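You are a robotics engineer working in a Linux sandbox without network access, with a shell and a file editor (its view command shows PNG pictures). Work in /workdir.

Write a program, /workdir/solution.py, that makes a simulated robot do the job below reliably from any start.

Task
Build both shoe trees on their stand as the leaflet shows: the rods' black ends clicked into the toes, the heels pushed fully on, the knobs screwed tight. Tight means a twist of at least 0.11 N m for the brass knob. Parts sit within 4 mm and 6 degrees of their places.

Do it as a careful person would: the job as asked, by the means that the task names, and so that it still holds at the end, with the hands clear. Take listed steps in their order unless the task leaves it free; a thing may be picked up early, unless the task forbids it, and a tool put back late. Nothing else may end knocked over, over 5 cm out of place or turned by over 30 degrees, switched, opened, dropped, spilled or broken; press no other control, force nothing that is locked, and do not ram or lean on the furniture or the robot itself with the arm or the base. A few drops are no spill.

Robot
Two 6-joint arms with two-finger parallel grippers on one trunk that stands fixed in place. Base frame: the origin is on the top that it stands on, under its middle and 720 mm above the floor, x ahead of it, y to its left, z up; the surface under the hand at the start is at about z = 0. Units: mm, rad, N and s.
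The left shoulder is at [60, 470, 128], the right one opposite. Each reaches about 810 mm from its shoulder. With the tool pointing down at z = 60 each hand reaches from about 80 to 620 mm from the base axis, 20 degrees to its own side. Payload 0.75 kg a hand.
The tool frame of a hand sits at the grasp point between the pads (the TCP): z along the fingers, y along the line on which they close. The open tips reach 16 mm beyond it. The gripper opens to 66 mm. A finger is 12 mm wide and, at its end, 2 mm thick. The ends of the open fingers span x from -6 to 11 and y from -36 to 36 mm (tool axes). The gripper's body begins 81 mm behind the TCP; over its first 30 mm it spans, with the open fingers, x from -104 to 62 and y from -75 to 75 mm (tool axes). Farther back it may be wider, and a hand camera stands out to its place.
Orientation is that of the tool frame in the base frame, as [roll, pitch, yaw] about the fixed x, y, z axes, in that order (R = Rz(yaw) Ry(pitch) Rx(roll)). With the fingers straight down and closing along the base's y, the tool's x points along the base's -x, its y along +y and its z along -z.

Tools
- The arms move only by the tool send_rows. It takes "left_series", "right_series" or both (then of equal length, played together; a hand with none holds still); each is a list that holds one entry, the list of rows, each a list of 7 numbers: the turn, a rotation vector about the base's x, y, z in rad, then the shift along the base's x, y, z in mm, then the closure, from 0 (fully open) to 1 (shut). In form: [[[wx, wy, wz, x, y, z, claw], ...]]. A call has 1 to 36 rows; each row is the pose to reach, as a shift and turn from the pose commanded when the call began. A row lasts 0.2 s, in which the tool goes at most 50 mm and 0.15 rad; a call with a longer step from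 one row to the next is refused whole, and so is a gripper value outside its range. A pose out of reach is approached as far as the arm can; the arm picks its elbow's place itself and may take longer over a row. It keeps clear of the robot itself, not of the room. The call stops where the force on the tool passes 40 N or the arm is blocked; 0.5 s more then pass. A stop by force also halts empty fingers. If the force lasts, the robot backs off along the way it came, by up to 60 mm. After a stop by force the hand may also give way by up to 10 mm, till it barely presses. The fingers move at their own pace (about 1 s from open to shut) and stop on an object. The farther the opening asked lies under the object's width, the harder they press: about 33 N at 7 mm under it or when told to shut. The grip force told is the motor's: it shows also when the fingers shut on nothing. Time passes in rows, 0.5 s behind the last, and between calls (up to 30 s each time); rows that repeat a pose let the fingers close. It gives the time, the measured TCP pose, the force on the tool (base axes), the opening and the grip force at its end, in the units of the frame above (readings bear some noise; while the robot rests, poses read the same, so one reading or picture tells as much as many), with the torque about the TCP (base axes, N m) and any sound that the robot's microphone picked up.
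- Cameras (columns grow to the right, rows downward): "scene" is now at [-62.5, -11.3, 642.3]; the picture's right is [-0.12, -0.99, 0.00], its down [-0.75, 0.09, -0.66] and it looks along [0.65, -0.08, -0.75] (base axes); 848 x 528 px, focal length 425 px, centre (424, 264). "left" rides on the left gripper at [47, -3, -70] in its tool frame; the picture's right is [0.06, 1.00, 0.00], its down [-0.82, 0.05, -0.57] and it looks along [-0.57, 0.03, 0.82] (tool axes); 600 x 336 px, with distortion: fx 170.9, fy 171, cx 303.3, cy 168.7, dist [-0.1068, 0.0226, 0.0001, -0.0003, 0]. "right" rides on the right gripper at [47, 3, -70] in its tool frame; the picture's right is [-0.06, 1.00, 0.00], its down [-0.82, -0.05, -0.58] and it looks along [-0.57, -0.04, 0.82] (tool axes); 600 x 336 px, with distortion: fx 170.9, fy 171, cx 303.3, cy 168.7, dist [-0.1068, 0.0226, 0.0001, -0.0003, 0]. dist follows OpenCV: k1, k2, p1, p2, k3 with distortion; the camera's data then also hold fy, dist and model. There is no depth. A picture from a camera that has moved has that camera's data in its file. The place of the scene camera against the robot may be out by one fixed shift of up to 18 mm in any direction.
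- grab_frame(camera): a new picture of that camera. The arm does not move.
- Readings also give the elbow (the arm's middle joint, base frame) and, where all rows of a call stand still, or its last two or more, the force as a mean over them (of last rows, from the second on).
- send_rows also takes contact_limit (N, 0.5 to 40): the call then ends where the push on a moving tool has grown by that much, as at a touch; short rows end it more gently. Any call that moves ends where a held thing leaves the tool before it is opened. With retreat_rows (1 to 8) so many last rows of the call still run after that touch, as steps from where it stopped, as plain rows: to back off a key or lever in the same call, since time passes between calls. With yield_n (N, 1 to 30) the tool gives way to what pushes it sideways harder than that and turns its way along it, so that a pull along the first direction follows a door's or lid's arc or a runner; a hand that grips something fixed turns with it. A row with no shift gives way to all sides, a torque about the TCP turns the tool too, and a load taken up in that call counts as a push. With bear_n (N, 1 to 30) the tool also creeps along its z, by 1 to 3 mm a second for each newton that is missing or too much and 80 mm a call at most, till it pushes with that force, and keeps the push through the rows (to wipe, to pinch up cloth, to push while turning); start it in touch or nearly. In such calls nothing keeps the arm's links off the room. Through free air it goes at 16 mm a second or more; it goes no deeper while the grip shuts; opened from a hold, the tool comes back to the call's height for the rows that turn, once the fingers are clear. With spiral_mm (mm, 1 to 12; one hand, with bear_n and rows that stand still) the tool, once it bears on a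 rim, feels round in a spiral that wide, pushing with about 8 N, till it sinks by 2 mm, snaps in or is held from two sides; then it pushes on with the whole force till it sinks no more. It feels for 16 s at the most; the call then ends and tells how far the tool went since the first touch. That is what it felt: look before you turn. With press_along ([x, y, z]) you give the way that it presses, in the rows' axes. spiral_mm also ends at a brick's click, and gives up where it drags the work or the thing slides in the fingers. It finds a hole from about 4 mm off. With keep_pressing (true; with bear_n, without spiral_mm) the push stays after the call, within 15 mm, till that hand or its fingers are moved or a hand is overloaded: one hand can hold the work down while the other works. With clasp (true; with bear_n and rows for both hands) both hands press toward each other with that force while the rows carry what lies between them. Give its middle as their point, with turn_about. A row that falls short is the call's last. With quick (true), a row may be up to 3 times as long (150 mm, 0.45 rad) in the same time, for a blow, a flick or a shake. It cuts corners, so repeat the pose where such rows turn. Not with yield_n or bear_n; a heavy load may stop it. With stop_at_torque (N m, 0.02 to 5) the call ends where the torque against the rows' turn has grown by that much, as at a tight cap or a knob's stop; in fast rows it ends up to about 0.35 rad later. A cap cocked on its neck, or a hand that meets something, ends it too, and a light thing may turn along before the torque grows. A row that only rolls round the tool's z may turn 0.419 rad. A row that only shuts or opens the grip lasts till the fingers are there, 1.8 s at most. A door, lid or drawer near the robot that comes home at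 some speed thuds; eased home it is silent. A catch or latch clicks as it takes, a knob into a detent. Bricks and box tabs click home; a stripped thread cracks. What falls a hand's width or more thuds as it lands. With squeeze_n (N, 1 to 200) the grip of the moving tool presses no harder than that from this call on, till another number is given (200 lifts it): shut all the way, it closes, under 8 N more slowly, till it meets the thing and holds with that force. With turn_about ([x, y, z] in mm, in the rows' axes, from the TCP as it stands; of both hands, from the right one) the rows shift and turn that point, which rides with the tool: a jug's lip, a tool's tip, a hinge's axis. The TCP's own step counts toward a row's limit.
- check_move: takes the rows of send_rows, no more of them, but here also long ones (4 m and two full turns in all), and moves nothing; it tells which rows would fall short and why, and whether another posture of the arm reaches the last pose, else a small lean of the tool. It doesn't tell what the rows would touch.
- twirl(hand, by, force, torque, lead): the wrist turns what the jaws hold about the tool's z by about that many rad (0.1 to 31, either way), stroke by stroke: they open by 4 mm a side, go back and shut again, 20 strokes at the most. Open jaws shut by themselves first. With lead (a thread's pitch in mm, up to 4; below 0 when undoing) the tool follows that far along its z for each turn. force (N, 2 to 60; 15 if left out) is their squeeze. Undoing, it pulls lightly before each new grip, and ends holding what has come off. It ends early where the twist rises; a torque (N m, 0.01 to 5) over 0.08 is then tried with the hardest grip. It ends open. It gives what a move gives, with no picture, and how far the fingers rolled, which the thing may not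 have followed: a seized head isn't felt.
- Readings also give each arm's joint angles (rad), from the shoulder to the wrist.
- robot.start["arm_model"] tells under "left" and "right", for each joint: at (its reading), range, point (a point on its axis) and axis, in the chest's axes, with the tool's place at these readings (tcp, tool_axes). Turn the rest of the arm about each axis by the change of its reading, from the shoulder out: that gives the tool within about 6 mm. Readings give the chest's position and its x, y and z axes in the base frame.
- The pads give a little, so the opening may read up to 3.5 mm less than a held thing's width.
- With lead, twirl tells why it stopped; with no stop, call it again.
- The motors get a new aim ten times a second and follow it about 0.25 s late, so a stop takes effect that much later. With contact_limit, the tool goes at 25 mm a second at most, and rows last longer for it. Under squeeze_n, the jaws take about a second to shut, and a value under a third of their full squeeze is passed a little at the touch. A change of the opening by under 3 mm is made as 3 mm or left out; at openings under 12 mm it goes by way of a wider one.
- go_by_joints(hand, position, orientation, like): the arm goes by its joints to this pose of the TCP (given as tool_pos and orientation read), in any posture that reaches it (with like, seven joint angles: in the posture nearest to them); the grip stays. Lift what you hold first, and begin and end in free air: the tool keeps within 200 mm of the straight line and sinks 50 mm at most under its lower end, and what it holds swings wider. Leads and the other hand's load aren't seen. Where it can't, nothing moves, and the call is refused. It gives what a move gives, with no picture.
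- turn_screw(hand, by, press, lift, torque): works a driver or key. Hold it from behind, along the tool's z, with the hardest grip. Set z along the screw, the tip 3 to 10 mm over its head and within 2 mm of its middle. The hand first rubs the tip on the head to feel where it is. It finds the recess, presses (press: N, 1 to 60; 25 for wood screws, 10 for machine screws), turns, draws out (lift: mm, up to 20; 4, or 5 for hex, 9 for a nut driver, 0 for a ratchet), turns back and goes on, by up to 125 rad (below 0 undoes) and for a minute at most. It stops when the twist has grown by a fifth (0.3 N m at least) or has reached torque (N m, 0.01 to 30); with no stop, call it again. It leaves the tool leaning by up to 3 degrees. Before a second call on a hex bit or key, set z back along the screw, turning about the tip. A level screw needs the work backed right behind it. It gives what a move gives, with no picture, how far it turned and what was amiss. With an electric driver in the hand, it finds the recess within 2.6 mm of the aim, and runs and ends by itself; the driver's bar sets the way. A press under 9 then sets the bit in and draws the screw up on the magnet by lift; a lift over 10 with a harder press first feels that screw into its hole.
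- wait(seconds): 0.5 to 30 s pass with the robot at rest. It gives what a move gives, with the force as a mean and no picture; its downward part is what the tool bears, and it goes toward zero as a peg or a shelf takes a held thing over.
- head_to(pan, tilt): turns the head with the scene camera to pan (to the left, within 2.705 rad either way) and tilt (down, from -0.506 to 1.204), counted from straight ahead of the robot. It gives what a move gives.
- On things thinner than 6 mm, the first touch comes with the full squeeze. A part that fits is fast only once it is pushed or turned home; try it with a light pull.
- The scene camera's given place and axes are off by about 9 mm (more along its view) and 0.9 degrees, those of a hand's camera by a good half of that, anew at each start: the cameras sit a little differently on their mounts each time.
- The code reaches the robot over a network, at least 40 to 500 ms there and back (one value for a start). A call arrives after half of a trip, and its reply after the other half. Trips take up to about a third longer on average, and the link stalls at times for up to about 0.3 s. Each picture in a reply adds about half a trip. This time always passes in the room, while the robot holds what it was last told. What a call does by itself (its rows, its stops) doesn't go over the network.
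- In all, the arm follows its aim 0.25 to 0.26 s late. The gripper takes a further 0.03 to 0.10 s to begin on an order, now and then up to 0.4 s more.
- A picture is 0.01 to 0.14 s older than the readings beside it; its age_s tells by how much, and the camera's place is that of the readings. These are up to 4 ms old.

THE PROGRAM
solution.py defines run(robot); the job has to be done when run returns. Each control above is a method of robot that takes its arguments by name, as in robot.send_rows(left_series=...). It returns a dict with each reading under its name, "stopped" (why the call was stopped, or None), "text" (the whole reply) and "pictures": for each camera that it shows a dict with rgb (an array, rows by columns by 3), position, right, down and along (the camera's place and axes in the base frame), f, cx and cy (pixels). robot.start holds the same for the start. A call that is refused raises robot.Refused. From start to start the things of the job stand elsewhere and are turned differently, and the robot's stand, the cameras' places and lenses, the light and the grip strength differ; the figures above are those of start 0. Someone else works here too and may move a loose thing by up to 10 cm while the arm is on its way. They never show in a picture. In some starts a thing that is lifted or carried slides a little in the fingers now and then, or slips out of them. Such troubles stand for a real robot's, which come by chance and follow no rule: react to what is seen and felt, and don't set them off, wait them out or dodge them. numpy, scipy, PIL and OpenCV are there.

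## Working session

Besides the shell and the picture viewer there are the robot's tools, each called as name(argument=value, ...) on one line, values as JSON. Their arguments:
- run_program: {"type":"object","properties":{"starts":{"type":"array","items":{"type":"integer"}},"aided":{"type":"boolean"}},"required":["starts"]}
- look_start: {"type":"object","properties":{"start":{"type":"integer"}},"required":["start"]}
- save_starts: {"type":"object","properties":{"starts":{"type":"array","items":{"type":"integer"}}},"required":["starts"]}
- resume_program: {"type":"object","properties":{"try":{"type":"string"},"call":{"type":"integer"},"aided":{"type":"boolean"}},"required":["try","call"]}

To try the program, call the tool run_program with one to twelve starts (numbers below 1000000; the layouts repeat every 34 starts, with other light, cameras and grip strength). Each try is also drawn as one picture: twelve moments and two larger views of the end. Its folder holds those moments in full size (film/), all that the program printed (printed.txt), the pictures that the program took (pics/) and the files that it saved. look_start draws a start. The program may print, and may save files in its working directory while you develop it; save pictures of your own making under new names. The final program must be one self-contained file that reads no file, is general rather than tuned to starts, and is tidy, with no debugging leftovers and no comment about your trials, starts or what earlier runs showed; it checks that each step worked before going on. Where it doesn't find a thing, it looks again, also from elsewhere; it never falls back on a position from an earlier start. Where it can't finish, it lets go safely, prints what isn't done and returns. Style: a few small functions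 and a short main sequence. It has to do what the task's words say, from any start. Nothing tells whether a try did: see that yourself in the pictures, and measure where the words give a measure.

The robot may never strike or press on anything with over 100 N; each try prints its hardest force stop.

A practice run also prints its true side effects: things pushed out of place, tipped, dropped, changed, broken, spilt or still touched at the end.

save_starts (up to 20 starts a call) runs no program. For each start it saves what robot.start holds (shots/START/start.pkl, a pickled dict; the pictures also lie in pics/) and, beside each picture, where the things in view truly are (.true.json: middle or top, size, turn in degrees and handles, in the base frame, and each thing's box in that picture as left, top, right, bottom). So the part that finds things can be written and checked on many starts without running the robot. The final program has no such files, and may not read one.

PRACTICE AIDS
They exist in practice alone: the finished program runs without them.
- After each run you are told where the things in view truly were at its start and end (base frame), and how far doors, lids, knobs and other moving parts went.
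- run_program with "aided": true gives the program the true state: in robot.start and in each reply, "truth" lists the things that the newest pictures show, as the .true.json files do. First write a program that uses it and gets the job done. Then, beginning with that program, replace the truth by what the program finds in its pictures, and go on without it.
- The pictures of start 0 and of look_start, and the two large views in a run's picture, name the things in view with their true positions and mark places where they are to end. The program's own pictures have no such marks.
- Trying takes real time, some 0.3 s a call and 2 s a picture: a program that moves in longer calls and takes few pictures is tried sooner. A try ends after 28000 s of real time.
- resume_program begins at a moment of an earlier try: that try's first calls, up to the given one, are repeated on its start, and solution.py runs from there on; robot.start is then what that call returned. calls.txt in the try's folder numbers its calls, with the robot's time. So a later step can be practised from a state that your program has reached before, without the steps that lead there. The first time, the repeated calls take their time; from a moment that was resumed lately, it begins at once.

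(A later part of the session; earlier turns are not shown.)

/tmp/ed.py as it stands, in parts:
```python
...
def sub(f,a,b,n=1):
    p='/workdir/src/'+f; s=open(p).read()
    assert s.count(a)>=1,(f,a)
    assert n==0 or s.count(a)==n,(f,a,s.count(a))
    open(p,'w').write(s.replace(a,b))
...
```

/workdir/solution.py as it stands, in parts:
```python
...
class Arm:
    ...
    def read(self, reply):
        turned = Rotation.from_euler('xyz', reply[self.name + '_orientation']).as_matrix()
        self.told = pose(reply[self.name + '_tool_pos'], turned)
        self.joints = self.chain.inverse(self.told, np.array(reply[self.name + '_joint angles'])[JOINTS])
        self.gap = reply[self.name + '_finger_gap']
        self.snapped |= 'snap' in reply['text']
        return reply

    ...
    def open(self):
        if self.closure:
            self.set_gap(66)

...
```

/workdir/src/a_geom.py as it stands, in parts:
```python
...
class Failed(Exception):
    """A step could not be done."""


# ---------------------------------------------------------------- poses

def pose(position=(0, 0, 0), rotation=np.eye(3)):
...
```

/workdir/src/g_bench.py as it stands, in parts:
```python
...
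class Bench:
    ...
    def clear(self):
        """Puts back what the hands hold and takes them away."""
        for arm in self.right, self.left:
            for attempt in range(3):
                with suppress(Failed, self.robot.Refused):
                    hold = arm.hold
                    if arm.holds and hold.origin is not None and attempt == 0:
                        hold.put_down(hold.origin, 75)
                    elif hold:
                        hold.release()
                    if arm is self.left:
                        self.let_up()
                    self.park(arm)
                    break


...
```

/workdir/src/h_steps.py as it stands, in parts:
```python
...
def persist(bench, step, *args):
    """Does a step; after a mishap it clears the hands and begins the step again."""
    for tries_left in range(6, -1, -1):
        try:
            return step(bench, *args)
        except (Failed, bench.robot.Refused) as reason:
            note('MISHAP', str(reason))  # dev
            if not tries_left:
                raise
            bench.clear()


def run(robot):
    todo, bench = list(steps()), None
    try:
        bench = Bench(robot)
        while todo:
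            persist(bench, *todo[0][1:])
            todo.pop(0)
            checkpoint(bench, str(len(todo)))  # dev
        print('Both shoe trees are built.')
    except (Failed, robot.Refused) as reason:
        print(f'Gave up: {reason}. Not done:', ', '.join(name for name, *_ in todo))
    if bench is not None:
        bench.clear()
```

```bash
cd /workdir; grep -l "hardest press" runs/02[4-7]*/log.txt; cat > /tmp/e4.py <<'EOF'
exec(open('/tmp/ed.py').read())
sub('a_geom.py','''    """A step could not be done."""
''','''    """A step could not be done."""


MISHAPS = Failed, np.linalg.LinAlgError, cv2.error
''')
sub('h_steps.py','except (Failed, bench.robot.Refused) as reason','except (*MISHAPS, bench.robot.Refused) as reason')
sub('h_steps.py','except (Failed, robot.Refused) as reason','except (*MISHAPS, robot.Refused) as reason')
sub('g_bench.py','with suppress(Failed, self.robot.Refused):','with suppress(*MISHAPS, self.robot.Refused):')
EOF
python /tmp/e4.py; ./build.sh; cp solution.py dev/sol_028.py
```

```text
runs/026_start1040/log.txt
1911 solution.py
```

run_program(starts=[3084,3118,3068,3080,3093,3060,3071,3076,3088,3092,3062,3083])

```text
start 3084: the program ran to its end; ended at 2633 s after 1131 calls; force stops 0; side effects: none; picture: runs/028_start3084/film.png
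truly, at the start (base frame, mm): cedar toe piece middle [288.0, 232.0, 35.0], turned -5.0 degrees; cedar heel piece middle [366.0, -405.0, 35.0], turned 93.0 degrees; cedar toe piece middle [402.0, 232.0, 35.0], turned 5.0 degrees; cedar heel piece middle [215.0, -263.0, 35.0], turned -35.0 degrees; steel rod middle [271.0, -267.0, 23.0], turned 0.0 degrees; steel rod middle [321.0, -267.0, 23.0], turned 0.0 degrees; brass knob middle [250.0, 339.0, 20.0], turned -26.0 degrees; steel rod middle [371.0, -267.0, 23.0], turned 0.0 degrees; steel rod middle [421.0, -267.0, 23.0], turned 0.0 degrees; brass knob middle [191.0, 250.0, 11.0], turned -122.0 degrees; shoe tree stand middle [345.0, -25.0, 29.0], turned -90.0 degrees; grey work board middle [345.0, -25.0, 12.0], turned -90.0 degrees; yellow football shirt middle [627.0, -15.0, 35.0], its own corners (two of the hem, then the upper outer ends) [[546.0, -11.0, 2.0], [622.0, 8.0, 1.0], [643.0, -113.0, 1.0], [566.0, 58.0, 3.0]], the middle of its top edge [719.0, -68.0, 2.0], 17% lying open; leaflet middle [609.0, 346.0, 133.0], turned -89.0 degrees
truly, at the end (base frame, mm): cedar toe piece middle [289.0, 44.0, 52.0], turned 1.0 degrees; cedar heel piece middle [290.0, -111.0, 58.0], turned -89.0 degrees; cedar toe piece middle [389.0, 44.0, 52.0], turned 1.0 degrees; cedar heel piece middle [390.0, -111.0, 58.0], turned -90.0 degrees; steel rod middle [275.0, -51.0, 46.0], turned 0.0 degrees; steel rod middle [305.0, -50.0, 46.0], turned 0.0 degrees; brass knob middle [290.0, -111.0, 87.0], turned -171.0 degrees; steel rod middle [375.0, -51.0, 46.0], turned 1.0 degrees; steel rod middle [405.0, -50.0, 46.0], turned 1.0 degrees; brass knob middle [390.0, -111.0, 87.0], turned 91.0 degrees; shoe tree stand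 middle [339.0, -29.0, 29.0], turned -90.0 degrees; grey work board middle [340.0, -29.0, 12.0], turned -90.0 degrees; leaflet middle [609.0, 346.0, 133.0], turned -89.0 degrees; leaflet middle [619.0, -410.0, 133.0], turned -90.0 degrees
Both shoe trees are built.

start 3118: the program ran to its end; ended at 2564 s after 1185 calls; force stops 0; side effects: none; picture: runs/028_start3118/film.png
truly, at the start (base frame, mm): cedar toe piece middle [288.0, 232.0, 35.0], turned -5.0 degrees; cedar heel piece middle [366.0, -405.0, 35.0], turned 93.0 degrees; cedar toe piece middle [402.0, 232.0, 35.0], turned 5.0 degrees; cedar heel piece middle [215.0, -263.0, 35.0], turned -35.0 degrees; steel rod middle [271.0, -267.0, 23.0], turned 0.0 degrees; steel rod middle [321.0, -267.0, 23.0], turned 0.0 degrees; brass knob middle [250.0, 339.0, 20.0], turned -26.0 degrees; steel rod middle [371.0, -267.0, 23.0], turned 0.0 degrees; steel rod middle [421.0, -267.0, 23.0], turned 0.0 degrees; brass knob middle [191.0, 250.0, 11.0], turned -122.0 degrees; shoe tree stand middle [345.0, -25.0, 29.0], turned -90.0 degrees; grey work board middle [345.0, -25.0, 12.0], turned -90.0 degrees; leaflet middle [609.0, 346.0, 133.0], turned -89.0 degrees; yellow football shirt middle [627.0, -15.0, 35.0], its own corners (two of the hem, then the upper outer ends) [[546.0, -11.0, 2.0], [622.0, 8.0, 1.0], [643.0, -113.0, 1.0], [566.0, 58.0, 3.0]], the middle of its top edge [719.0, -68.0, 2.0], 17% lying open
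truly, at the end (base frame, mm): cedar toe piece middle [289.0, 44.0, 52.0], turned 1.0 degrees; cedar heel piece middle [291.0, -111.0, 58.0], turned -89.0 degrees; cedar toe piece middle [389.0, 44.0, 52.0], turned 1.0 degrees; cedar heel piece middle [390.0, -111.0, 58.0], turned -90.0 degrees; steel rod middle [275.0, -51.0, 46.0], turned 1.0 degrees; steel rod middle [305.0, -50.0, 46.0], turned 1.0 degrees; brass knob middle [291.0, -111.0, 87.0], turned -171.0 degrees; steel rod middle [375.0, -50.0, 46.0], turned 1.0 degrees; steel rod middle [405.0, -50.0, 46.0], turned 1.0 degrees; brass knob middle [390.0, -111.0, 87.0], turned 84.0 degrees; shoe tree stand middle [339.0, -29.0, 29.0], turned -90.0 degrees; grey work board middle [340.0, -28.0, 12.0], turned -90.0 degrees; leaflet middle [609.0, 346.0, 133.0], turned -89.0 degrees; leaflet middle [619.0, -410.0, 133.0], turned -90.0 degrees
Both shoe trees are built.

start 3068: the program ran to its end; ended at 2452 s after 1174 calls; force stops 0; side effects: none; picture: runs/028_start3068/film.png
truly, at the start (base frame, mm): cedar toe piece middle [288.0, 232.0, 35.0], turned -5.0 degrees; cedar heel piece middle [207.0, -300.0, 35.0], turned 92.0 degrees; cedar toe piece middle [402.0, 232.0, 35.0], turned 5.0 degrees; cedar heel piece middle [315.0, -483.0, 26.0], turned 16.0 degrees; steel rod middle [271.0, -267.0, 23.0], turned 0.0 degrees; steel rod middle [321.0, -267.0, 23.0], turned 0.0 degrees; brass knob middle [210.0, 362.0, 20.0], turned 179.0 degrees; steel rod middle [371.0, -267.0, 23.0], turned 0.0 degrees; steel rod middle [421.0, -267.0, 23.0], turned 0.0 degrees; brass knob middle [377.0, 407.0, 11.0], turned -108.0 degrees; shoe tree stand middle [345.0, -25.0, 29.0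], turned -90.0 degrees; grey work board middle [345.0, -25.0, 12.0], turned -90.0 degrees; yellow football shirt middle [627.0, -15.0, 35.0], its own corners (two of the hem, then the upper outer ends) [[546.0, -11.0, 2.0], [622.0, 8.0, 1.0], [643.0, -113.0, 1.0], [566.0, 58.0, 3.0]], the middle of its top edge [719.0, -68.0, 2.0], 17% lying open; leaflet middle [620.0, 360.0, 133.0], turned -90.0 degrees; leaflet middle [619.0, -410.0, 133.0], turned -90.0 degrees
truly, at the end (base frame, mm): cedar toe piece middle [286.0, 51.0, 52.0], turned 1.0 degrees; cedar heel piece middle [389.0, -104.0, 58.0], turned -90.0 degrees; cedar toe piece middle [386.0, 51.0, 52.0], turned 1.0 degrees; cedar heel piece middle [289.0, -104.0, 58.0], turned -89.0 degrees; steel rod middle [272.0, -44.0, 46.0], turned 1.0 degrees; steel rod middle [302.0, -44.0, 46.0], turned 1.0 degrees; brass knob middle [389.0, -104.0, 87.0], turned 29.0 degrees; steel rod middle [373.0, -44.0, 46.0], turned 1.0 degrees; steel rod middle [403.0, -43.0, 46.0], turned 1.0 degrees; brass knob middle [289.0, -104.0, 87.0], turned 118.0 degrees; shoe tree stand middle [337.0, -22.0, 29.0], turned -90.0 degrees; grey work board middle [338.0, -23.0, 12.0], turned -90.0 degrees; leaflet middle [620.0, 360.0, 133.0], turned -90.0 degrees; leaflet middle [619.0, -410.0, 133.0], turned -90.0 degrees
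Both shoe trees are built.

start 3080: the program ran to its end; ended at 3007 s after 1256 calls; force stops 0; side effects: none; picture: runs/028_start3080/film.png
truly, at the start (base frame, mm): cedar toe piece middle [288.0, 232.0, 35.0], turned -5.0 degrees; cedar heel piece middle [233.0, -464.0, 31.0], turned -67.0 degrees; cedar toe piece middle [402.0, 232.0, 35.0], turned 5.0 degrees; cedar heel piece middle [363.0, -496.0, 26.0], turned 7.0 degrees; steel rod middle [271.0, -267.0, 23.0], turned 0.0 degrees; steel rod middle [321.0, -267.0, 23.0], turned 0.0 degrees; brass knob middle [454.0, 382.0, 20.0], turned 122.0 degrees; steel rod middle [371.0, -267.0, 23.0], turned 0.0 degrees; steel rod middle [421.0, -267.0, 23.0], turned 0.0 degrees; brass knob middle [202.0, 312.0, 20.0], turned -174.0 degrees; shoe tree stand middle [345.0, -25.0, 29.0], turned -90.0 degrees; grey work board middle [345.0, -25.0, 12.0], turned -90.0 degrees; yellow football shirt middle [627.0, -15.0, 35.0], its own corners (two of the hem, then the upper outer ends) [[546.0, -11.0, 2.0], [622.0, 8.0, 1.0], [643.0, -113.0, 1.0], [566.0, 58.0, 3.0]], the middle of its top edge [719.0, -68.0, 2.0], 17% lying open; leaflet middle [611.0, 327.0, 133.0], turned -91.0 degrees; leaflet middle [619.0, -410.0, 133.0], turned -90.0 degrees
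truly, at the end (base frame, mm): cedar toe piece middle [287.0, 44.0, 52.0], turned 1.0 degrees; cedar heel piece middle [289.0, -111.0, 58.0], turned -89.0 degrees; cedar toe piece middle [388.0, 44.0, 52.0], turned 1.0 degrees; cedar heel piece middle [391.0, -111.0, 58.0], turned -89.0 degrees; steel rod middle [274.0, -51.0, 46.0], turned 1.0 degrees; steel rod middle [304.0, -51.0, 46.0], turned 1.0 degrees; brass knob middle [289.0, -111.0, 87.0], turned -21.0 degrees; steel rod middle [374.0, -51.0, 46.0], turned 1.0 degrees; steel rod middle [404.0, -50.0, 46.0], turned 1.0 degrees; brass knob middle [391.0, -111.0, 87.0], turned 34.0 degrees; shoe tree stand middle [338.0, -29.0, 29.0], turned -90.0 degrees; grey work board middle [339.0, -29.0, 12.0], turned -90.0 degrees; leaflet middle [611.0, 327.0, 133.0], turned -91.0 degrees; leaflet middle [619.0, -410.0, 133.0], turned -90.0 degrees
Both shoe trees are built.

start 3093: the program ran to its end; ended at 2973 s after 1270 calls; force stops 1, the hardest at 40 N; side effects: none; picture: runs/028_start3093/film.png
truly, at the start (base frame, mm): cedar toe piece middle [288.0, 232.0, 35.0], turned -5.0 degrees; cedar heel piece middle [231.0, -487.0, 26.0], turned 146.0 degrees; cedar toe piece middle [402.0, 232.0, 35.0], turned 5.0 degrees; cedar heel piece middle [379.0, -474.0, 31.0], turned 71.0 degrees; steel rod middle [271.0, -267.0, 23.0], turned 0.0 degrees; steel rod middle [321.0, -267.0, 23.0], turned 0.0 degrees; brass knob middle [217.0, 358.0, 20.0], turned 56.0 degrees; steel rod middle [371.0, -267.0, 23.0], turned 0.0 degrees; steel rod middle [421.0, -267.0, 23.0], turned 0.0 degrees; brass knob middle [454.0, 406.0, 11.0], turned 159.0 degrees; shoe tree stand middle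 [345.0, -25.0, 29.0], turned -90.0 degrees; grey work board middle [345.0, -25.0, 12.0], turned -90.0 degrees; leaflet middle [619.0, 360.0, 133.0], turned -90.0 degrees; yellow football shirt middle [627.0, -15.0, 35.0], its own corners (two of the hem, then the upper outer ends) [[546.0, -11.0, 2.0], [622.0, 8.0, 1.0], [643.0, -113.0, 1.0], [566.0, 58.0, 3.0]], the middle of its top edge [719.0, -68.0, 2.0], 17% lying open; leaflet middle [619.0, -410.0, 133.0], turned -90.0 degrees
truly, at the end (base frame, mm): cedar toe piece middle [288.0, 48.0, 52.0], turned 0.0 degrees; cedar heel piece middle [390.0, -107.0, 58.0], turned -90.0 degrees; cedar toe piece middle [389.0, 48.0, 52.0], turned 0.0 degrees; cedar heel piece middle [289.0, -107.0, 58.0], turned -90.0 degrees; steel rod middle [274.0, -47.0, 46.0], turned 0.0 degrees; steel rod middle [304.0, -47.0, 46.0], turned 0.0 degrees; brass knob middle [390.0, -107.0, 87.0], turned -99.0 degrees; steel rod middle [374.0, -47.0, 46.0], turned 0.0 degrees; steel rod middle [404.0, -47.0, 46.0], turned 0.0 degrees; brass knob middle [289.0, -107.0, 87.0], turned 19.0 degrees; shoe tree stand middle [338.0, -25.0, 29.0], turned -90.0 degrees; grey work board middle [339.0, -25.0, 12.0], turned -90.0 degrees; leaflet middle [619.0, 360.0, 133.0], turned -90.0 degrees; leaflet middle [619.0, -410.0, 133.0], turned -90.0 degrees
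Both shoe trees are built.

start 3060: the program ran to its end; ended at 2807 s after 1207 calls; force stops 0; side effects: none; picture: runs/028_start3060/film.png
truly, at the start (base frame, mm): cedar toe piece middle [288.0, 232.0, 35.0], turned -5.0 degrees; cedar heel piece middle [220.0, -473.0, 30.0], turned -24.0 degrees; cedar toe piece middle [402.0, 232.0, 35.0], turned 5.0 degrees; cedar heel piece middle [309.0, -487.0, 26.0], turned -30.0 degrees; steel rod middle [271.0, -267.0, 23.0], turned 0.0 degrees; steel rod middle [321.0, -267.0, 23.0], turned 0.0 degrees; brass knob middle [389.0, 374.0, 20.0], turned -64.0 degrees; steel rod middle [371.0, -267.0, 23.0], turned 0.0 degrees; steel rod middle [421.0, -267.0, 23.0], turned 0.0 degrees; brass knob middle [482.0, 326.0, 20.0], turned -60.0 degrees; shoe tree stand middle [345.0, -25.0, 29.0], turned -90.0 degrees; grey work board middle [345.0, -25.0, 12.0], turned -90.0 degrees; leaflet middle [619.0, 360.0, 133.0], turned -90.0 degrees; yellow football shirt middle [627.0, -15.0, 35.0], its own corners (two of the hem, then the upper outer ends) [[546.0, -11.0, 2.0], [622.0, 8.0, 1.0], [643.0, -113.0, 1.0], [566.0, 58.0, 3.0]], the middle of its top edge [719.0, -68.0, 2.0], 17% lying open
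truly, at the end (base frame, mm): cedar toe piece middle [289.0, 44.0, 52.0], turned 1.0 degrees; cedar heel piece middle [291.0, -110.0, 58.0], turned -90.0 degrees; cedar toe piece middle [389.0, 45.0, 52.0], turned 1.0 degrees; cedar heel piece middle [391.0, -110.0, 58.0], turned -90.0 degrees; steel rod middle [275.0, -50.0, 46.0], turned 1.0 degrees; steel rod middle [305.0, -50.0, 46.0], turned 1.0 degrees; brass knob middle [391.0, -110.0, 87.0], turned 132.0 degrees; steel rod middle [375.0, -50.0, 46.0], turned 1.0 degrees; steel rod middle [405.0, -50.0, 46.0], turned 1.0 degrees; brass knob middle [291.0, -110.0, 87.0], turned -141.0 degrees; shoe tree stand middle [339.0, -29.0, 29.0], turned -90.0 degrees; grey work board middle [340.0, -28.0, 12.0], turned -90.0 degrees; leaflet middle [619.0, 360.0, 133.0], turned -90.0 degrees; leaflet middle [619.0, -410.0, 133.0], turned -90.0 degrees
Both shoe trees are built.

start 3071: the program ran to its end; ended at 3651 s after 1494 calls; force stops 4, the hardest at 40 N; side effects: none; picture: runs/028_start3071/film.png
truly, at the start (base frame, mm): cedar toe piece middle [288.0, 232.0, 35.0], turned -5.0 degrees; cedar heel piece middle [401.0, -408.0, 35.0], turned -177.0 degrees; cedar toe piece middle [402.0, 232.0, 35.0], turned 5.0 degrees; cedar heel piece middle [208.0, -490.0, 26.0], turned -2.0 degrees; steel rod middle [271.0, -267.0, 23.0], turned 0.0 degrees; steel rod middle [321.0, -267.0, 23.0], turned 0.0 degrees; brass knob middle [240.0, 348.0, 20.0], turned -19.0 degrees; steel rod middle [371.0, -267.0, 23.0], turned 0.0 degrees; steel rod middle [421.0, -267.0, 23.0], turned 0.0 degrees; brass knob middle [505.0, 176.0, 11.0], turned 94.0 degrees; shoe tree stand middle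 [345.0, -25.0, 29.0], turned -90.0 degrees; grey work board middle [345.0, -25.0, 12.0], turned -90.0 degrees; yellow football shirt middle [627.0, -15.0, 35.0], its own corners (two of the hem, then the upper outer ends) [[546.0, -10.0, 2.0], [622.0, 8.0, 1.0], [643.0, -113.0, 1.0], [566.0, 58.0, 3.0]], the middle of its top edge [719.0, -68.0, 2.0], 17% lying open; leaflet middle [619.0, 360.0, 133.0], turned -90.0 degrees; leaflet middle [619.0, -410.0, 133.0], turned -90.0 degrees
truly, at the end (base frame, mm): cedar toe piece middle [284.0, 55.0, 52.0], turned 1.0 degrees; cedar heel piece middle [387.0, -99.0, 58.0], turned -89.0 degrees; cedar toe piece middle [385.0, 56.0, 52.0], turned 1.0 degrees; cedar heel piece middle [286.0, -99.0, 58.0], turned -90.0 degrees; steel rod middle [270.0, -40.0, 46.0], turned 1.0 degrees; steel rod middle [300.0, -39.0, 46.0], turned 1.0 degrees; brass knob middle [387.0, -99.0, 87.0], turned -164.0 degrees; steel rod middle [372.0, -39.0, 46.0], turned 1.0 degrees; steel rod middle [402.0, -38.0, 46.0], turned 1.0 degrees; brass knob middle [286.0, -99.0, 87.0], turned 177.0 degrees; shoe tree stand middle [335.0, -18.0, 29.0], turned -90.0 degrees; grey work board middle [336.0, -18.0, 12.0], turned -90.0 degrees; leaflet middle [619.0, 360.0, 133.0], turned -90.0 degrees; leaflet middle [619.0, -410.0, 133.0], turned -90.0 degrees
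Both shoe trees are built.

start 3076: the program ran to its end; ended at 2503 s after 1193 calls; force stops 0; side effects: none; picture: runs/028_start3076/film.png
truly, at the start (base frame, mm): cedar toe piece middle [288.0, 232.0, 35.0], turned -5.0 degrees; cedar heel piece middle [181.0, -321.0, 31.0], turned 141.0 degrees; cedar toe piece middle [402.0, 232.0, 35.0], turned 5.0 degrees; cedar heel piece middle [374.0, -465.0, 31.0], turned -14.0 degrees; steel rod middle [271.0, -267.0, 23.0], turned 0.0 degrees; steel rod middle [321.0, -267.0, 23.0], turned 0.0 degrees; brass knob middle [317.0, 409.0, 11.0], turned -39.0 degrees; steel rod middle [371.0, -267.0, 23.0], turned 0.0 degrees; steel rod middle [421.0, -267.0, 23.0], turned 0.0 degrees; brass knob middle [264.0, 453.0, 11.0], turned 19.0 degrees; shoe tree stand middle [345.0, -25.0, 29.0], turned -90.0 degrees; grey work board middle [345.0, -25.0, 12.0], turned -90.0 degrees; leaflet middle [615.0, 323.0, 133.0], turned -91.0 degrees; yellow football shirt middle [627.0, -15.0, 35.0], its own corners (two of the hem, then the upper outer ends) [[546.0, -10.0, 2.0], [622.0, 8.0, 1.0], [643.0, -113.0, 1.0], [566.0, 58.0, 3.0]], the middle of its top edge [719.0, -68.0, 2.0], 17% lying open
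truly, at the end (base frame, mm): cedar toe piece middle [288.0, 47.0, 52.0], turned 0.0 degrees; cedar heel piece middle [390.0, -108.0, 58.0], turned -89.0 degrees; cedar toe piece middle [387.0, 47.0, 52.0], turned 1.0 degrees; cedar heel piece middle [288.0, -108.0, 58.0], turned -90.0 degrees; steel rod middle [273.0, -48.0, 46.0], turned 0.0 degrees; steel rod middle [303.0, -48.0, 46.0], turned 0.0 degrees; brass knob middle [390.0, -108.0, 87.0], turned 164.0 degrees; steel rod middle [374.0, -48.0, 46.0], turned 1.0 degrees; steel rod middle [404.0, -47.0, 46.0], turned 1.0 degrees; brass knob middle [288.0, -108.0, 87.0], turned -161.0 degrees; shoe tree stand middle [338.0, -26.0, 29.0], turned -90.0 degrees; grey work board middle [339.0, -26.0, 12.0], turned -90.0 degrees; leaflet middle [615.0, 323.0, 133.0], turned -91.0 degrees; leaflet middle [619.0, -410.0, 133.0], turned -90.0 degrees
Both shoe trees are built.

start 3088: the program ran to its end; ended at 3080 s after 1348 calls; force stops 0; side effects: none; picture: runs/028_start3088/film.png
truly, at the start (base frame, mm): cedar toe piece middle [288.0, 282.0, 35.0], turned -5.0 degrees; cedar heel piece middle [290.0, -368.0, 35.0], turned 164.0 degrees; cedar toe piece middle [402.0, 282.0, 35.0], turned 5.0 degrees; cedar heel piece middle [176.0, -227.0, 31.0], turned 92.0 degrees; steel rod middle [271.0, -217.0, 23.0], turned 0.0 degrees; steel rod middle [321.0, -217.0, 23.0], turned 0.0 degrees; brass knob middle [241.0, 481.0, 11.0], turned 13.0 degrees; steel rod middle [371.0, -217.0, 23.0], turned 0.0 degrees; steel rod middle [421.0, -217.0, 23.0], turned 0.0 degrees; brass knob middle [211.0, 327.0, 20.0], turned 65.0 degrees; leaflet middle [616.0, 380.0, 133.0], turned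 -90.0 degrees; shoe tree stand middle [345.0, 25.0, 29.0], turned -90.0 degrees; grey work board middle [345.0, 25.0, 12.0], turned -90.0 degrees; yellow football shirt middle [627.0, 35.0, 35.0], its own corners (two of the hem, then the upper outer ends) [[546.0, 39.0, 2.0], [622.0, 58.0, 1.0], [643.0, -63.0, 1.0], [566.0, 108.0, 3.0]], the middle of its top edge [719.0, -18.0, 2.0], 17% lying open
truly, at the end (base frame, mm): cedar toe piece middle [291.0, 90.0, 52.0], turned 0.0 degrees; cedar heel piece middle [293.0, -65.0, 58.0], turned -89.0 degrees; cedar toe piece middle [390.0, 90.0, 52.0], turned 1.0 degrees; cedar heel piece middle [392.0, -64.0, 58.0], turned -89.0 degrees; steel rod middle [277.0, -4.0, 46.0], turned 0.0 degrees; steel rod middle [307.0, -4.0, 46.0], turned 0.0 degrees; brass knob middle [293.0, -65.0, 87.0], turned -33.0 degrees; steel rod middle [376.0, -4.0, 46.0], turned 1.0 degrees; steel rod middle [406.0, -4.0, 46.0], turned 1.0 degrees; brass knob middle [392.0, -64.0, 87.0], turned -77.0 degrees; shoe tree stand middle [341.0, 17.0, 29.0], turned -90.0 degrees; grey work board middle [341.0, 18.0, 12.0], turned -90.0 degrees; leaflet middle [619.0, -360.0, 133.0], turned -90.0 degrees; leaflet middle [616.0, 380.0, 133.0], turned -90.0 degrees
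Both shoe trees are built.

start 3092: the program ran to its end; ended at 2674 s after 1272 calls; force stops 1, the hardest at 40 N; side effects: none; picture: runs/028_start3092/film.png
truly, at the start (base frame, mm): cedar toe piece middle [288.0, 232.0, 35.0], turned -5.0 degrees; cedar heel piece middle [213.0, -409.0, 35.0], turned -164.0 degrees; cedar toe piece middle [402.0, 232.0, 35.0], turned 5.0 degrees; cedar heel piece middle [335.0, -397.0, 35.0], turned 55.0 degrees; steel rod middle [271.0, -267.0, 23.0], turned 0.0 degrees; steel rod middle [321.0, -267.0, 23.0], turned 0.0 degrees; brass knob middle [142.0, 267.0, 11.0], turned 75.0 degrees; steel rod middle [371.0, -267.0, 23.0], turned 0.0 degrees; steel rod middle [421.0, -267.0, 23.0], turned 0.0 degrees; brass knob middle [230.0, 343.0, 20.0], turned -98.0 degrees; shoe tree stand middle [345.0, -25.0, 29.0], turned -90.0 degrees; grey work board middle [345.0, -25.0, 12.0], turned -90.0 degrees; leaflet middle [607.0, 319.0, 133.0], turned -90.0 degrees; yellow football shirt middle [627.0, -15.0, 35.0], its own corners (two of the hem, then the upper outer ends) [[546.0, -11.0, 2.0], [622.0, 8.0, 1.0], [643.0, -113.0, 1.0], [566.0, 58.0, 3.0]], the middle of its top edge [719.0, -68.0, 2.0], 17% lying open
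truly, at the end (base frame, mm): cedar toe piece middle [287.0, 51.0, 52.0], turned 1.0 degrees; cedar heel piece middle [290.0, -104.0, 58.0], turned -90.0 degrees; cedar toe piece middle [387.0, 51.0, 52.0], turned 1.0 degrees; cedar heel piece middle [388.0, -104.0, 58.0], turned -90.0 degrees; steel rod middle [274.0, -44.0, 46.0], turned 1.0 degrees; steel rod middle [304.0, -44.0, 46.0], turned 1.0 degrees; brass knob middle [388.0, -104.0, 87.0], turned -76.0 degrees; steel rod middle [373.0, -44.0, 46.0], turned 1.0 degrees; steel rod middle [403.0, -43.0, 46.0], turned 1.0 degrees; brass knob middle [290.0, -104.0, 87.0], turned 111.0 degrees; shoe tree stand middle [337.0, -22.0, 29.0], turned -90.0 degrees; grey work board middle [338.0, -23.0, 12.0], turned -90.0 degrees; leaflet middle [607.0, 319.0, 133.0], turned -90.0 degrees; leaflet middle [619.0, -410.0, 133.0], turned -90.0 degrees
Both shoe trees are built.

start 3062: the program ran to its end; ended at 2538 s after 1187 calls; force stops 2, the hardest at 40 N; side effects: none; picture: runs/028_start3062/film.png
truly, at the start (base frame, mm): cedar toe piece middle [288.0, 232.0, 35.0], turned -5.0 degrees; cedar heel piece middle [182.0, -284.0, 31.0], turned -129.0 degrees; cedar toe piece middle [402.0, 232.0, 35.0], turned 5.0 degrees; cedar heel piece middle [211.0, -467.0, 31.0], turned -89.0 degrees; steel rod middle [271.0, -267.0, 23.0], turned 0.0 degrees; steel rod middle [321.0, -267.0, 23.0], turned 0.0 degrees; brass knob middle [383.0, 345.0, 20.0], turned -8.0 degrees; steel rod middle [371.0, -267.0, 23.0], turned 0.0 degrees; steel rod middle [421.0, -267.0, 23.0], turned 0.0 degrees; brass knob middle [339.0, 371.0, 20.0], turned -21.0 degrees; shoe tree stand middle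 [345.0, -25.0, 29.0], turned -90.0 degrees; grey work board middle [345.0, -25.0, 12.0], turned -90.0 degrees; leaflet middle [605.0, 295.0, 133.0], turned -90.0 degrees; yellow football shirt middle [627.0, -15.0, 35.0], its own corners (two of the hem, then the upper outer ends) [[546.0, -11.0, 2.0], [622.0, 8.0, 1.0], [643.0, -113.0, 1.0], [566.0, 58.0, 3.0]], the middle of its top edge [719.0, -68.0, 2.0], 17% lying open
truly, at the end (base frame, mm): cedar toe piece middle [289.0, 49.0, 52.0], turned 1.0 degrees; cedar heel piece middle [391.0, -105.0, 58.0], turned -89.0 degrees; cedar toe piece middle [389.0, 50.0, 52.0], turned 1.0 degrees; cedar heel piece middle [292.0, -106.0, 58.0], turned -89.0 degrees; steel rod middle [276.0, -45.0, 46.0], turned 1.0 degrees; steel rod middle [306.0, -45.0, 46.0], turned 1.0 degrees; brass knob middle [391.0, -105.0, 87.0], turned -167.0 degrees; steel rod middle [375.0, -45.0, 46.0], turned 1.0 degrees; steel rod middle [405.0, -44.0, 46.0], turned 1.0 degrees; brass knob middle [292.0, -106.0, 87.0], turned -159.0 degrees; shoe tree stand middle [340.0, -24.0, 29.0], turned -90.0 degrees; leaflet middle [605.0, 295.0, 133.0], turned -90.0 degrees; grey work board middle [340.0, -23.0, 12.0], turned -90.0 degrees; leaflet middle [619.0, -410.0, 133.0], turned -90.0 degrees
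Both shoe trees are built.

start 3083: the program ran to its end; ended at 2784 s after 1205 calls; force stops 1, the hardest at 40 N; side effects: none; picture: runs/028_start3083/film.png
truly, at the start (base frame, mm): cedar toe piece middle [288.0, 282.0, 35.0], turned -5.0 degrees; cedar heel piece middle [181.0, -243.0, 31.0], turned 118.0 degrees; cedar toe piece middle [402.0, 282.0, 35.0], turned 5.0 degrees; cedar heel piece middle [267.0, -423.0, 30.0], turned -71.0 degrees; steel rod middle [271.0, -217.0, 23.0], turned 0.0 degrees; steel rod middle [321.0, -217.0, 23.0], turned 0.0 degrees; brass knob middle [187.0, 337.0, 11.0], turned 156.0 degrees; steel rod middle [371.0, -217.0, 23.0], turned 0.0 degrees; steel rod middle [421.0, -217.0, 23.0], turned 0.0 degrees; brass knob middle [299.0, 457.0, 11.0], turned 69.0 degrees; shoe tree stand middle [345.0, 25.0, 29.0], turned -90.0 degrees; grey work board middle [345.0, 25.0, 12.0], turned -90.0 degrees; yellow football shirt middle [627.0, 35.0, 35.0], its own corners (two of the hem, then the upper outer ends) [[546.0, 39.0, 2.0], [622.0, 58.0, 1.0], [643.0, -63.0, 1.0], [566.0, 108.0, 3.0]], the middle of its top edge [719.0, -18.0, 2.0], 17% lying open; leaflet middle [618.0, 409.0, 133.0], turned -89.0 degrees
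truly, at the end (base frame, mm): cedar toe piece middle [288.0, 96.0, 52.0], turned 1.0 degrees; cedar heel piece middle [390.0, -59.0, 58.0], turned -89.0 degrees; cedar toe piece middle [388.0, 96.0, 52.0], turned 1.0 degrees; cedar heel piece middle [290.0, -59.0, 58.0], turned -89.0 degrees; steel rod middle [274.0, 1.0, 46.0], turned 0.0 degrees; steel rod middle [304.0, 1.0, 46.0], turned 0.0 degrees; brass knob middle [390.0, -59.0, 87.0], turned 15.0 degrees; steel rod middle [375.0, 1.0, 46.0], turned 1.0 degrees; steel rod middle [404.0, 1.0, 46.0], turned 1.0 degrees; brass knob middle [290.0, -59.0, 87.0], turned -65.0 degrees; shoe tree stand middle [339.0, 22.0, 29.0], turned -90.0 degrees; grey work board middle [339.0, 23.0, 12.0], turned -90.0 degrees; leaflet middle [619.0, -360.0, 133.0], turned -90.0 degrees; leaflet middle [618.0, 409.0, 133.0], turned -89.0 degrees
Both shoe trees are built.
```

```bash
cd /workdir; for d in runs/028_*; do echo $d; grep -E "MISHAP|   ! |STOP|leant" $d/log.txt | grep -v stop_at_torque | cut -c1-170; done
```

```text
runs/028_start3060
536 1180s     # send_rows {} STOP stopped in row 8 (right hand): the held thing left the tool; the commanded pose is now the measured one []
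537 1182s      ! the right hand was stopped on its way
537 1182s MISHAP the right hand was stopped on its way
runs/028_start3062
357 713s    # send_rows {} STOP stopped in row 5 (right hand): the force on the tool passed its limit at 40 N (the readings are from after the stop); the commanded pose i
359 717s    # send_rows {} STOP heard: snap / stopped in row 5 (right hand): the force on the tool passed its limit at 40 N (the readings are from after the stop); the co
runs/028_start3068
99 211s     # send_rows {} STOP stopped in row 7 (left hand): the held thing left the tool; the commanded pose is now the measured one []
99 211s      ! the left hand was stopped on its way
99 211s MISHAP the left hand was stopped on its way
runs/028_start3071
220 491s     # send_rows {} STOP stopped in row 4 (right hand): the held thing left the tool; the commanded pose is now the measured one []
221 493s      ! the right hand was stopped on its way
221 493s MISHAP the right hand was stopped on its way
255 585s    # send_rows {} STOP stopped in row 5 (right hand): the force on the tool passed its limit at 40 N (the readings are from after the stop); the commanded pose i
257 589s    # send_rows {} STOP stopped in row 5 (right hand): the force on the tool passed its limit at 40 N (the readings are from after the stop); the commanded pose i
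259 593s    # send_rows {} STOP stopped in row 5 (right hand): the force on the tool passed its limit at 40 N (the readings are from after the stop); the commanded pose i
262 599s     ! the rod did not click into the toe
262 599s MISHAP the rod did not click into the toe
300 706s     ! the rod did not click into the toe
300 706s MISHAP the rod did not click into the toe
338 813s     ! the rod did not click into the toe
338 813s MISHAP the rod did not click into the toe
376 921s     ! the rod did not click into the toe
376 921s MISHAP the rod did not click into the toe
411 1016s    # send_rows {} STOP stopped in row 3 (right hand): the force on the tool passed its limit at 40 N (the readings are from after the stop); the commanded pose 
722 1730s       ! the heel is not seen from near
731 1747s       ! the heel is not seen from near
731 1747s       ! the heel is not seen from near
1159 2786s       ! there is no room to take the knob
runs/028_start3076
runs/028_start3080
runs/028_start3083
295 626s    # send_rows {} STOP heard: snap / stopped in row 5 (right hand): the force on the tool passed its limit at 40 N (the readings are from after the stop); the co
runs/028_start3084
runs/028_start3088
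544 1162s      ! the heel is no longer where it was
544 1162s MISHAP the heel is no longer where it was
runs/028_start3092
98 211s     # send_rows {} STOP stopped in row 7 (left hand): the held thing left the tool; the commanded pose is now the measured one []
98 211s      ! the left hand was stopped on its way
98 211s MISHAP the left hand was stopped on its way
315 589s    # send_rows {} STOP stopped in row 2 (right hand): the force on the tool passed its limit at 40 N (the readings are from after the stop); the commanded pose i
518 1009s     # send_rows {} STOP stopped in row 36 (right hand): the held thing left the tool; the commanded pose is now the measured one []
519 1011s      ! the right hand was stopped on its way
519 1011s MISHAP the right hand was stopped on its way
runs/028_start3093
95 233s     # send_rows {} STOP stopped in row 7 (left hand): the held thing left the tool; the commanded pose is now the measured one []
95 233s      ! the left hand was stopped on its way
95 233s MISHAP the left hand was stopped on its way
317 674s    # send_rows {} STOP heard: snap / stopped in row 4 (right hand): the force on the tool passed its limit at 40 N (the readings are from after the stop); the co
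518 1133s     # send_rows {} STOP stopped in row 8 (right hand): the held thing left the tool; the commanded pose is now the measured one []
519 1135s      ! the right hand was stopped on its way
519 1135s MISHAP the right hand was stopped on its way
runs/028_start3118
249 487s       ! the rod is no longer where it was
249 487s MISHAP the rod is no longer where it was
```

```bash
cd /workdir; cat build.sh; wc -l src/*.py
```

```text
#!/bin/bash
# build.sh [final | extra.py]
cd /workdir
if [ "$1" = final ]; then cat src/*.py | grep -v '# dev$' > solution.py; else cat src/*.py dev/hooks.py $1 > solution.py; fi
python -m py_compile solution.py && wc -l solution.py
   91 src/a_geom.py
  230 src/b_models.py
  151 src/c_view.py
  101 src/d_chain.py
  259 src/e_arm.py
  186 src/f_find.py
  290 src/g_bench.py
  465 src/h_steps.py
 1773 total
```

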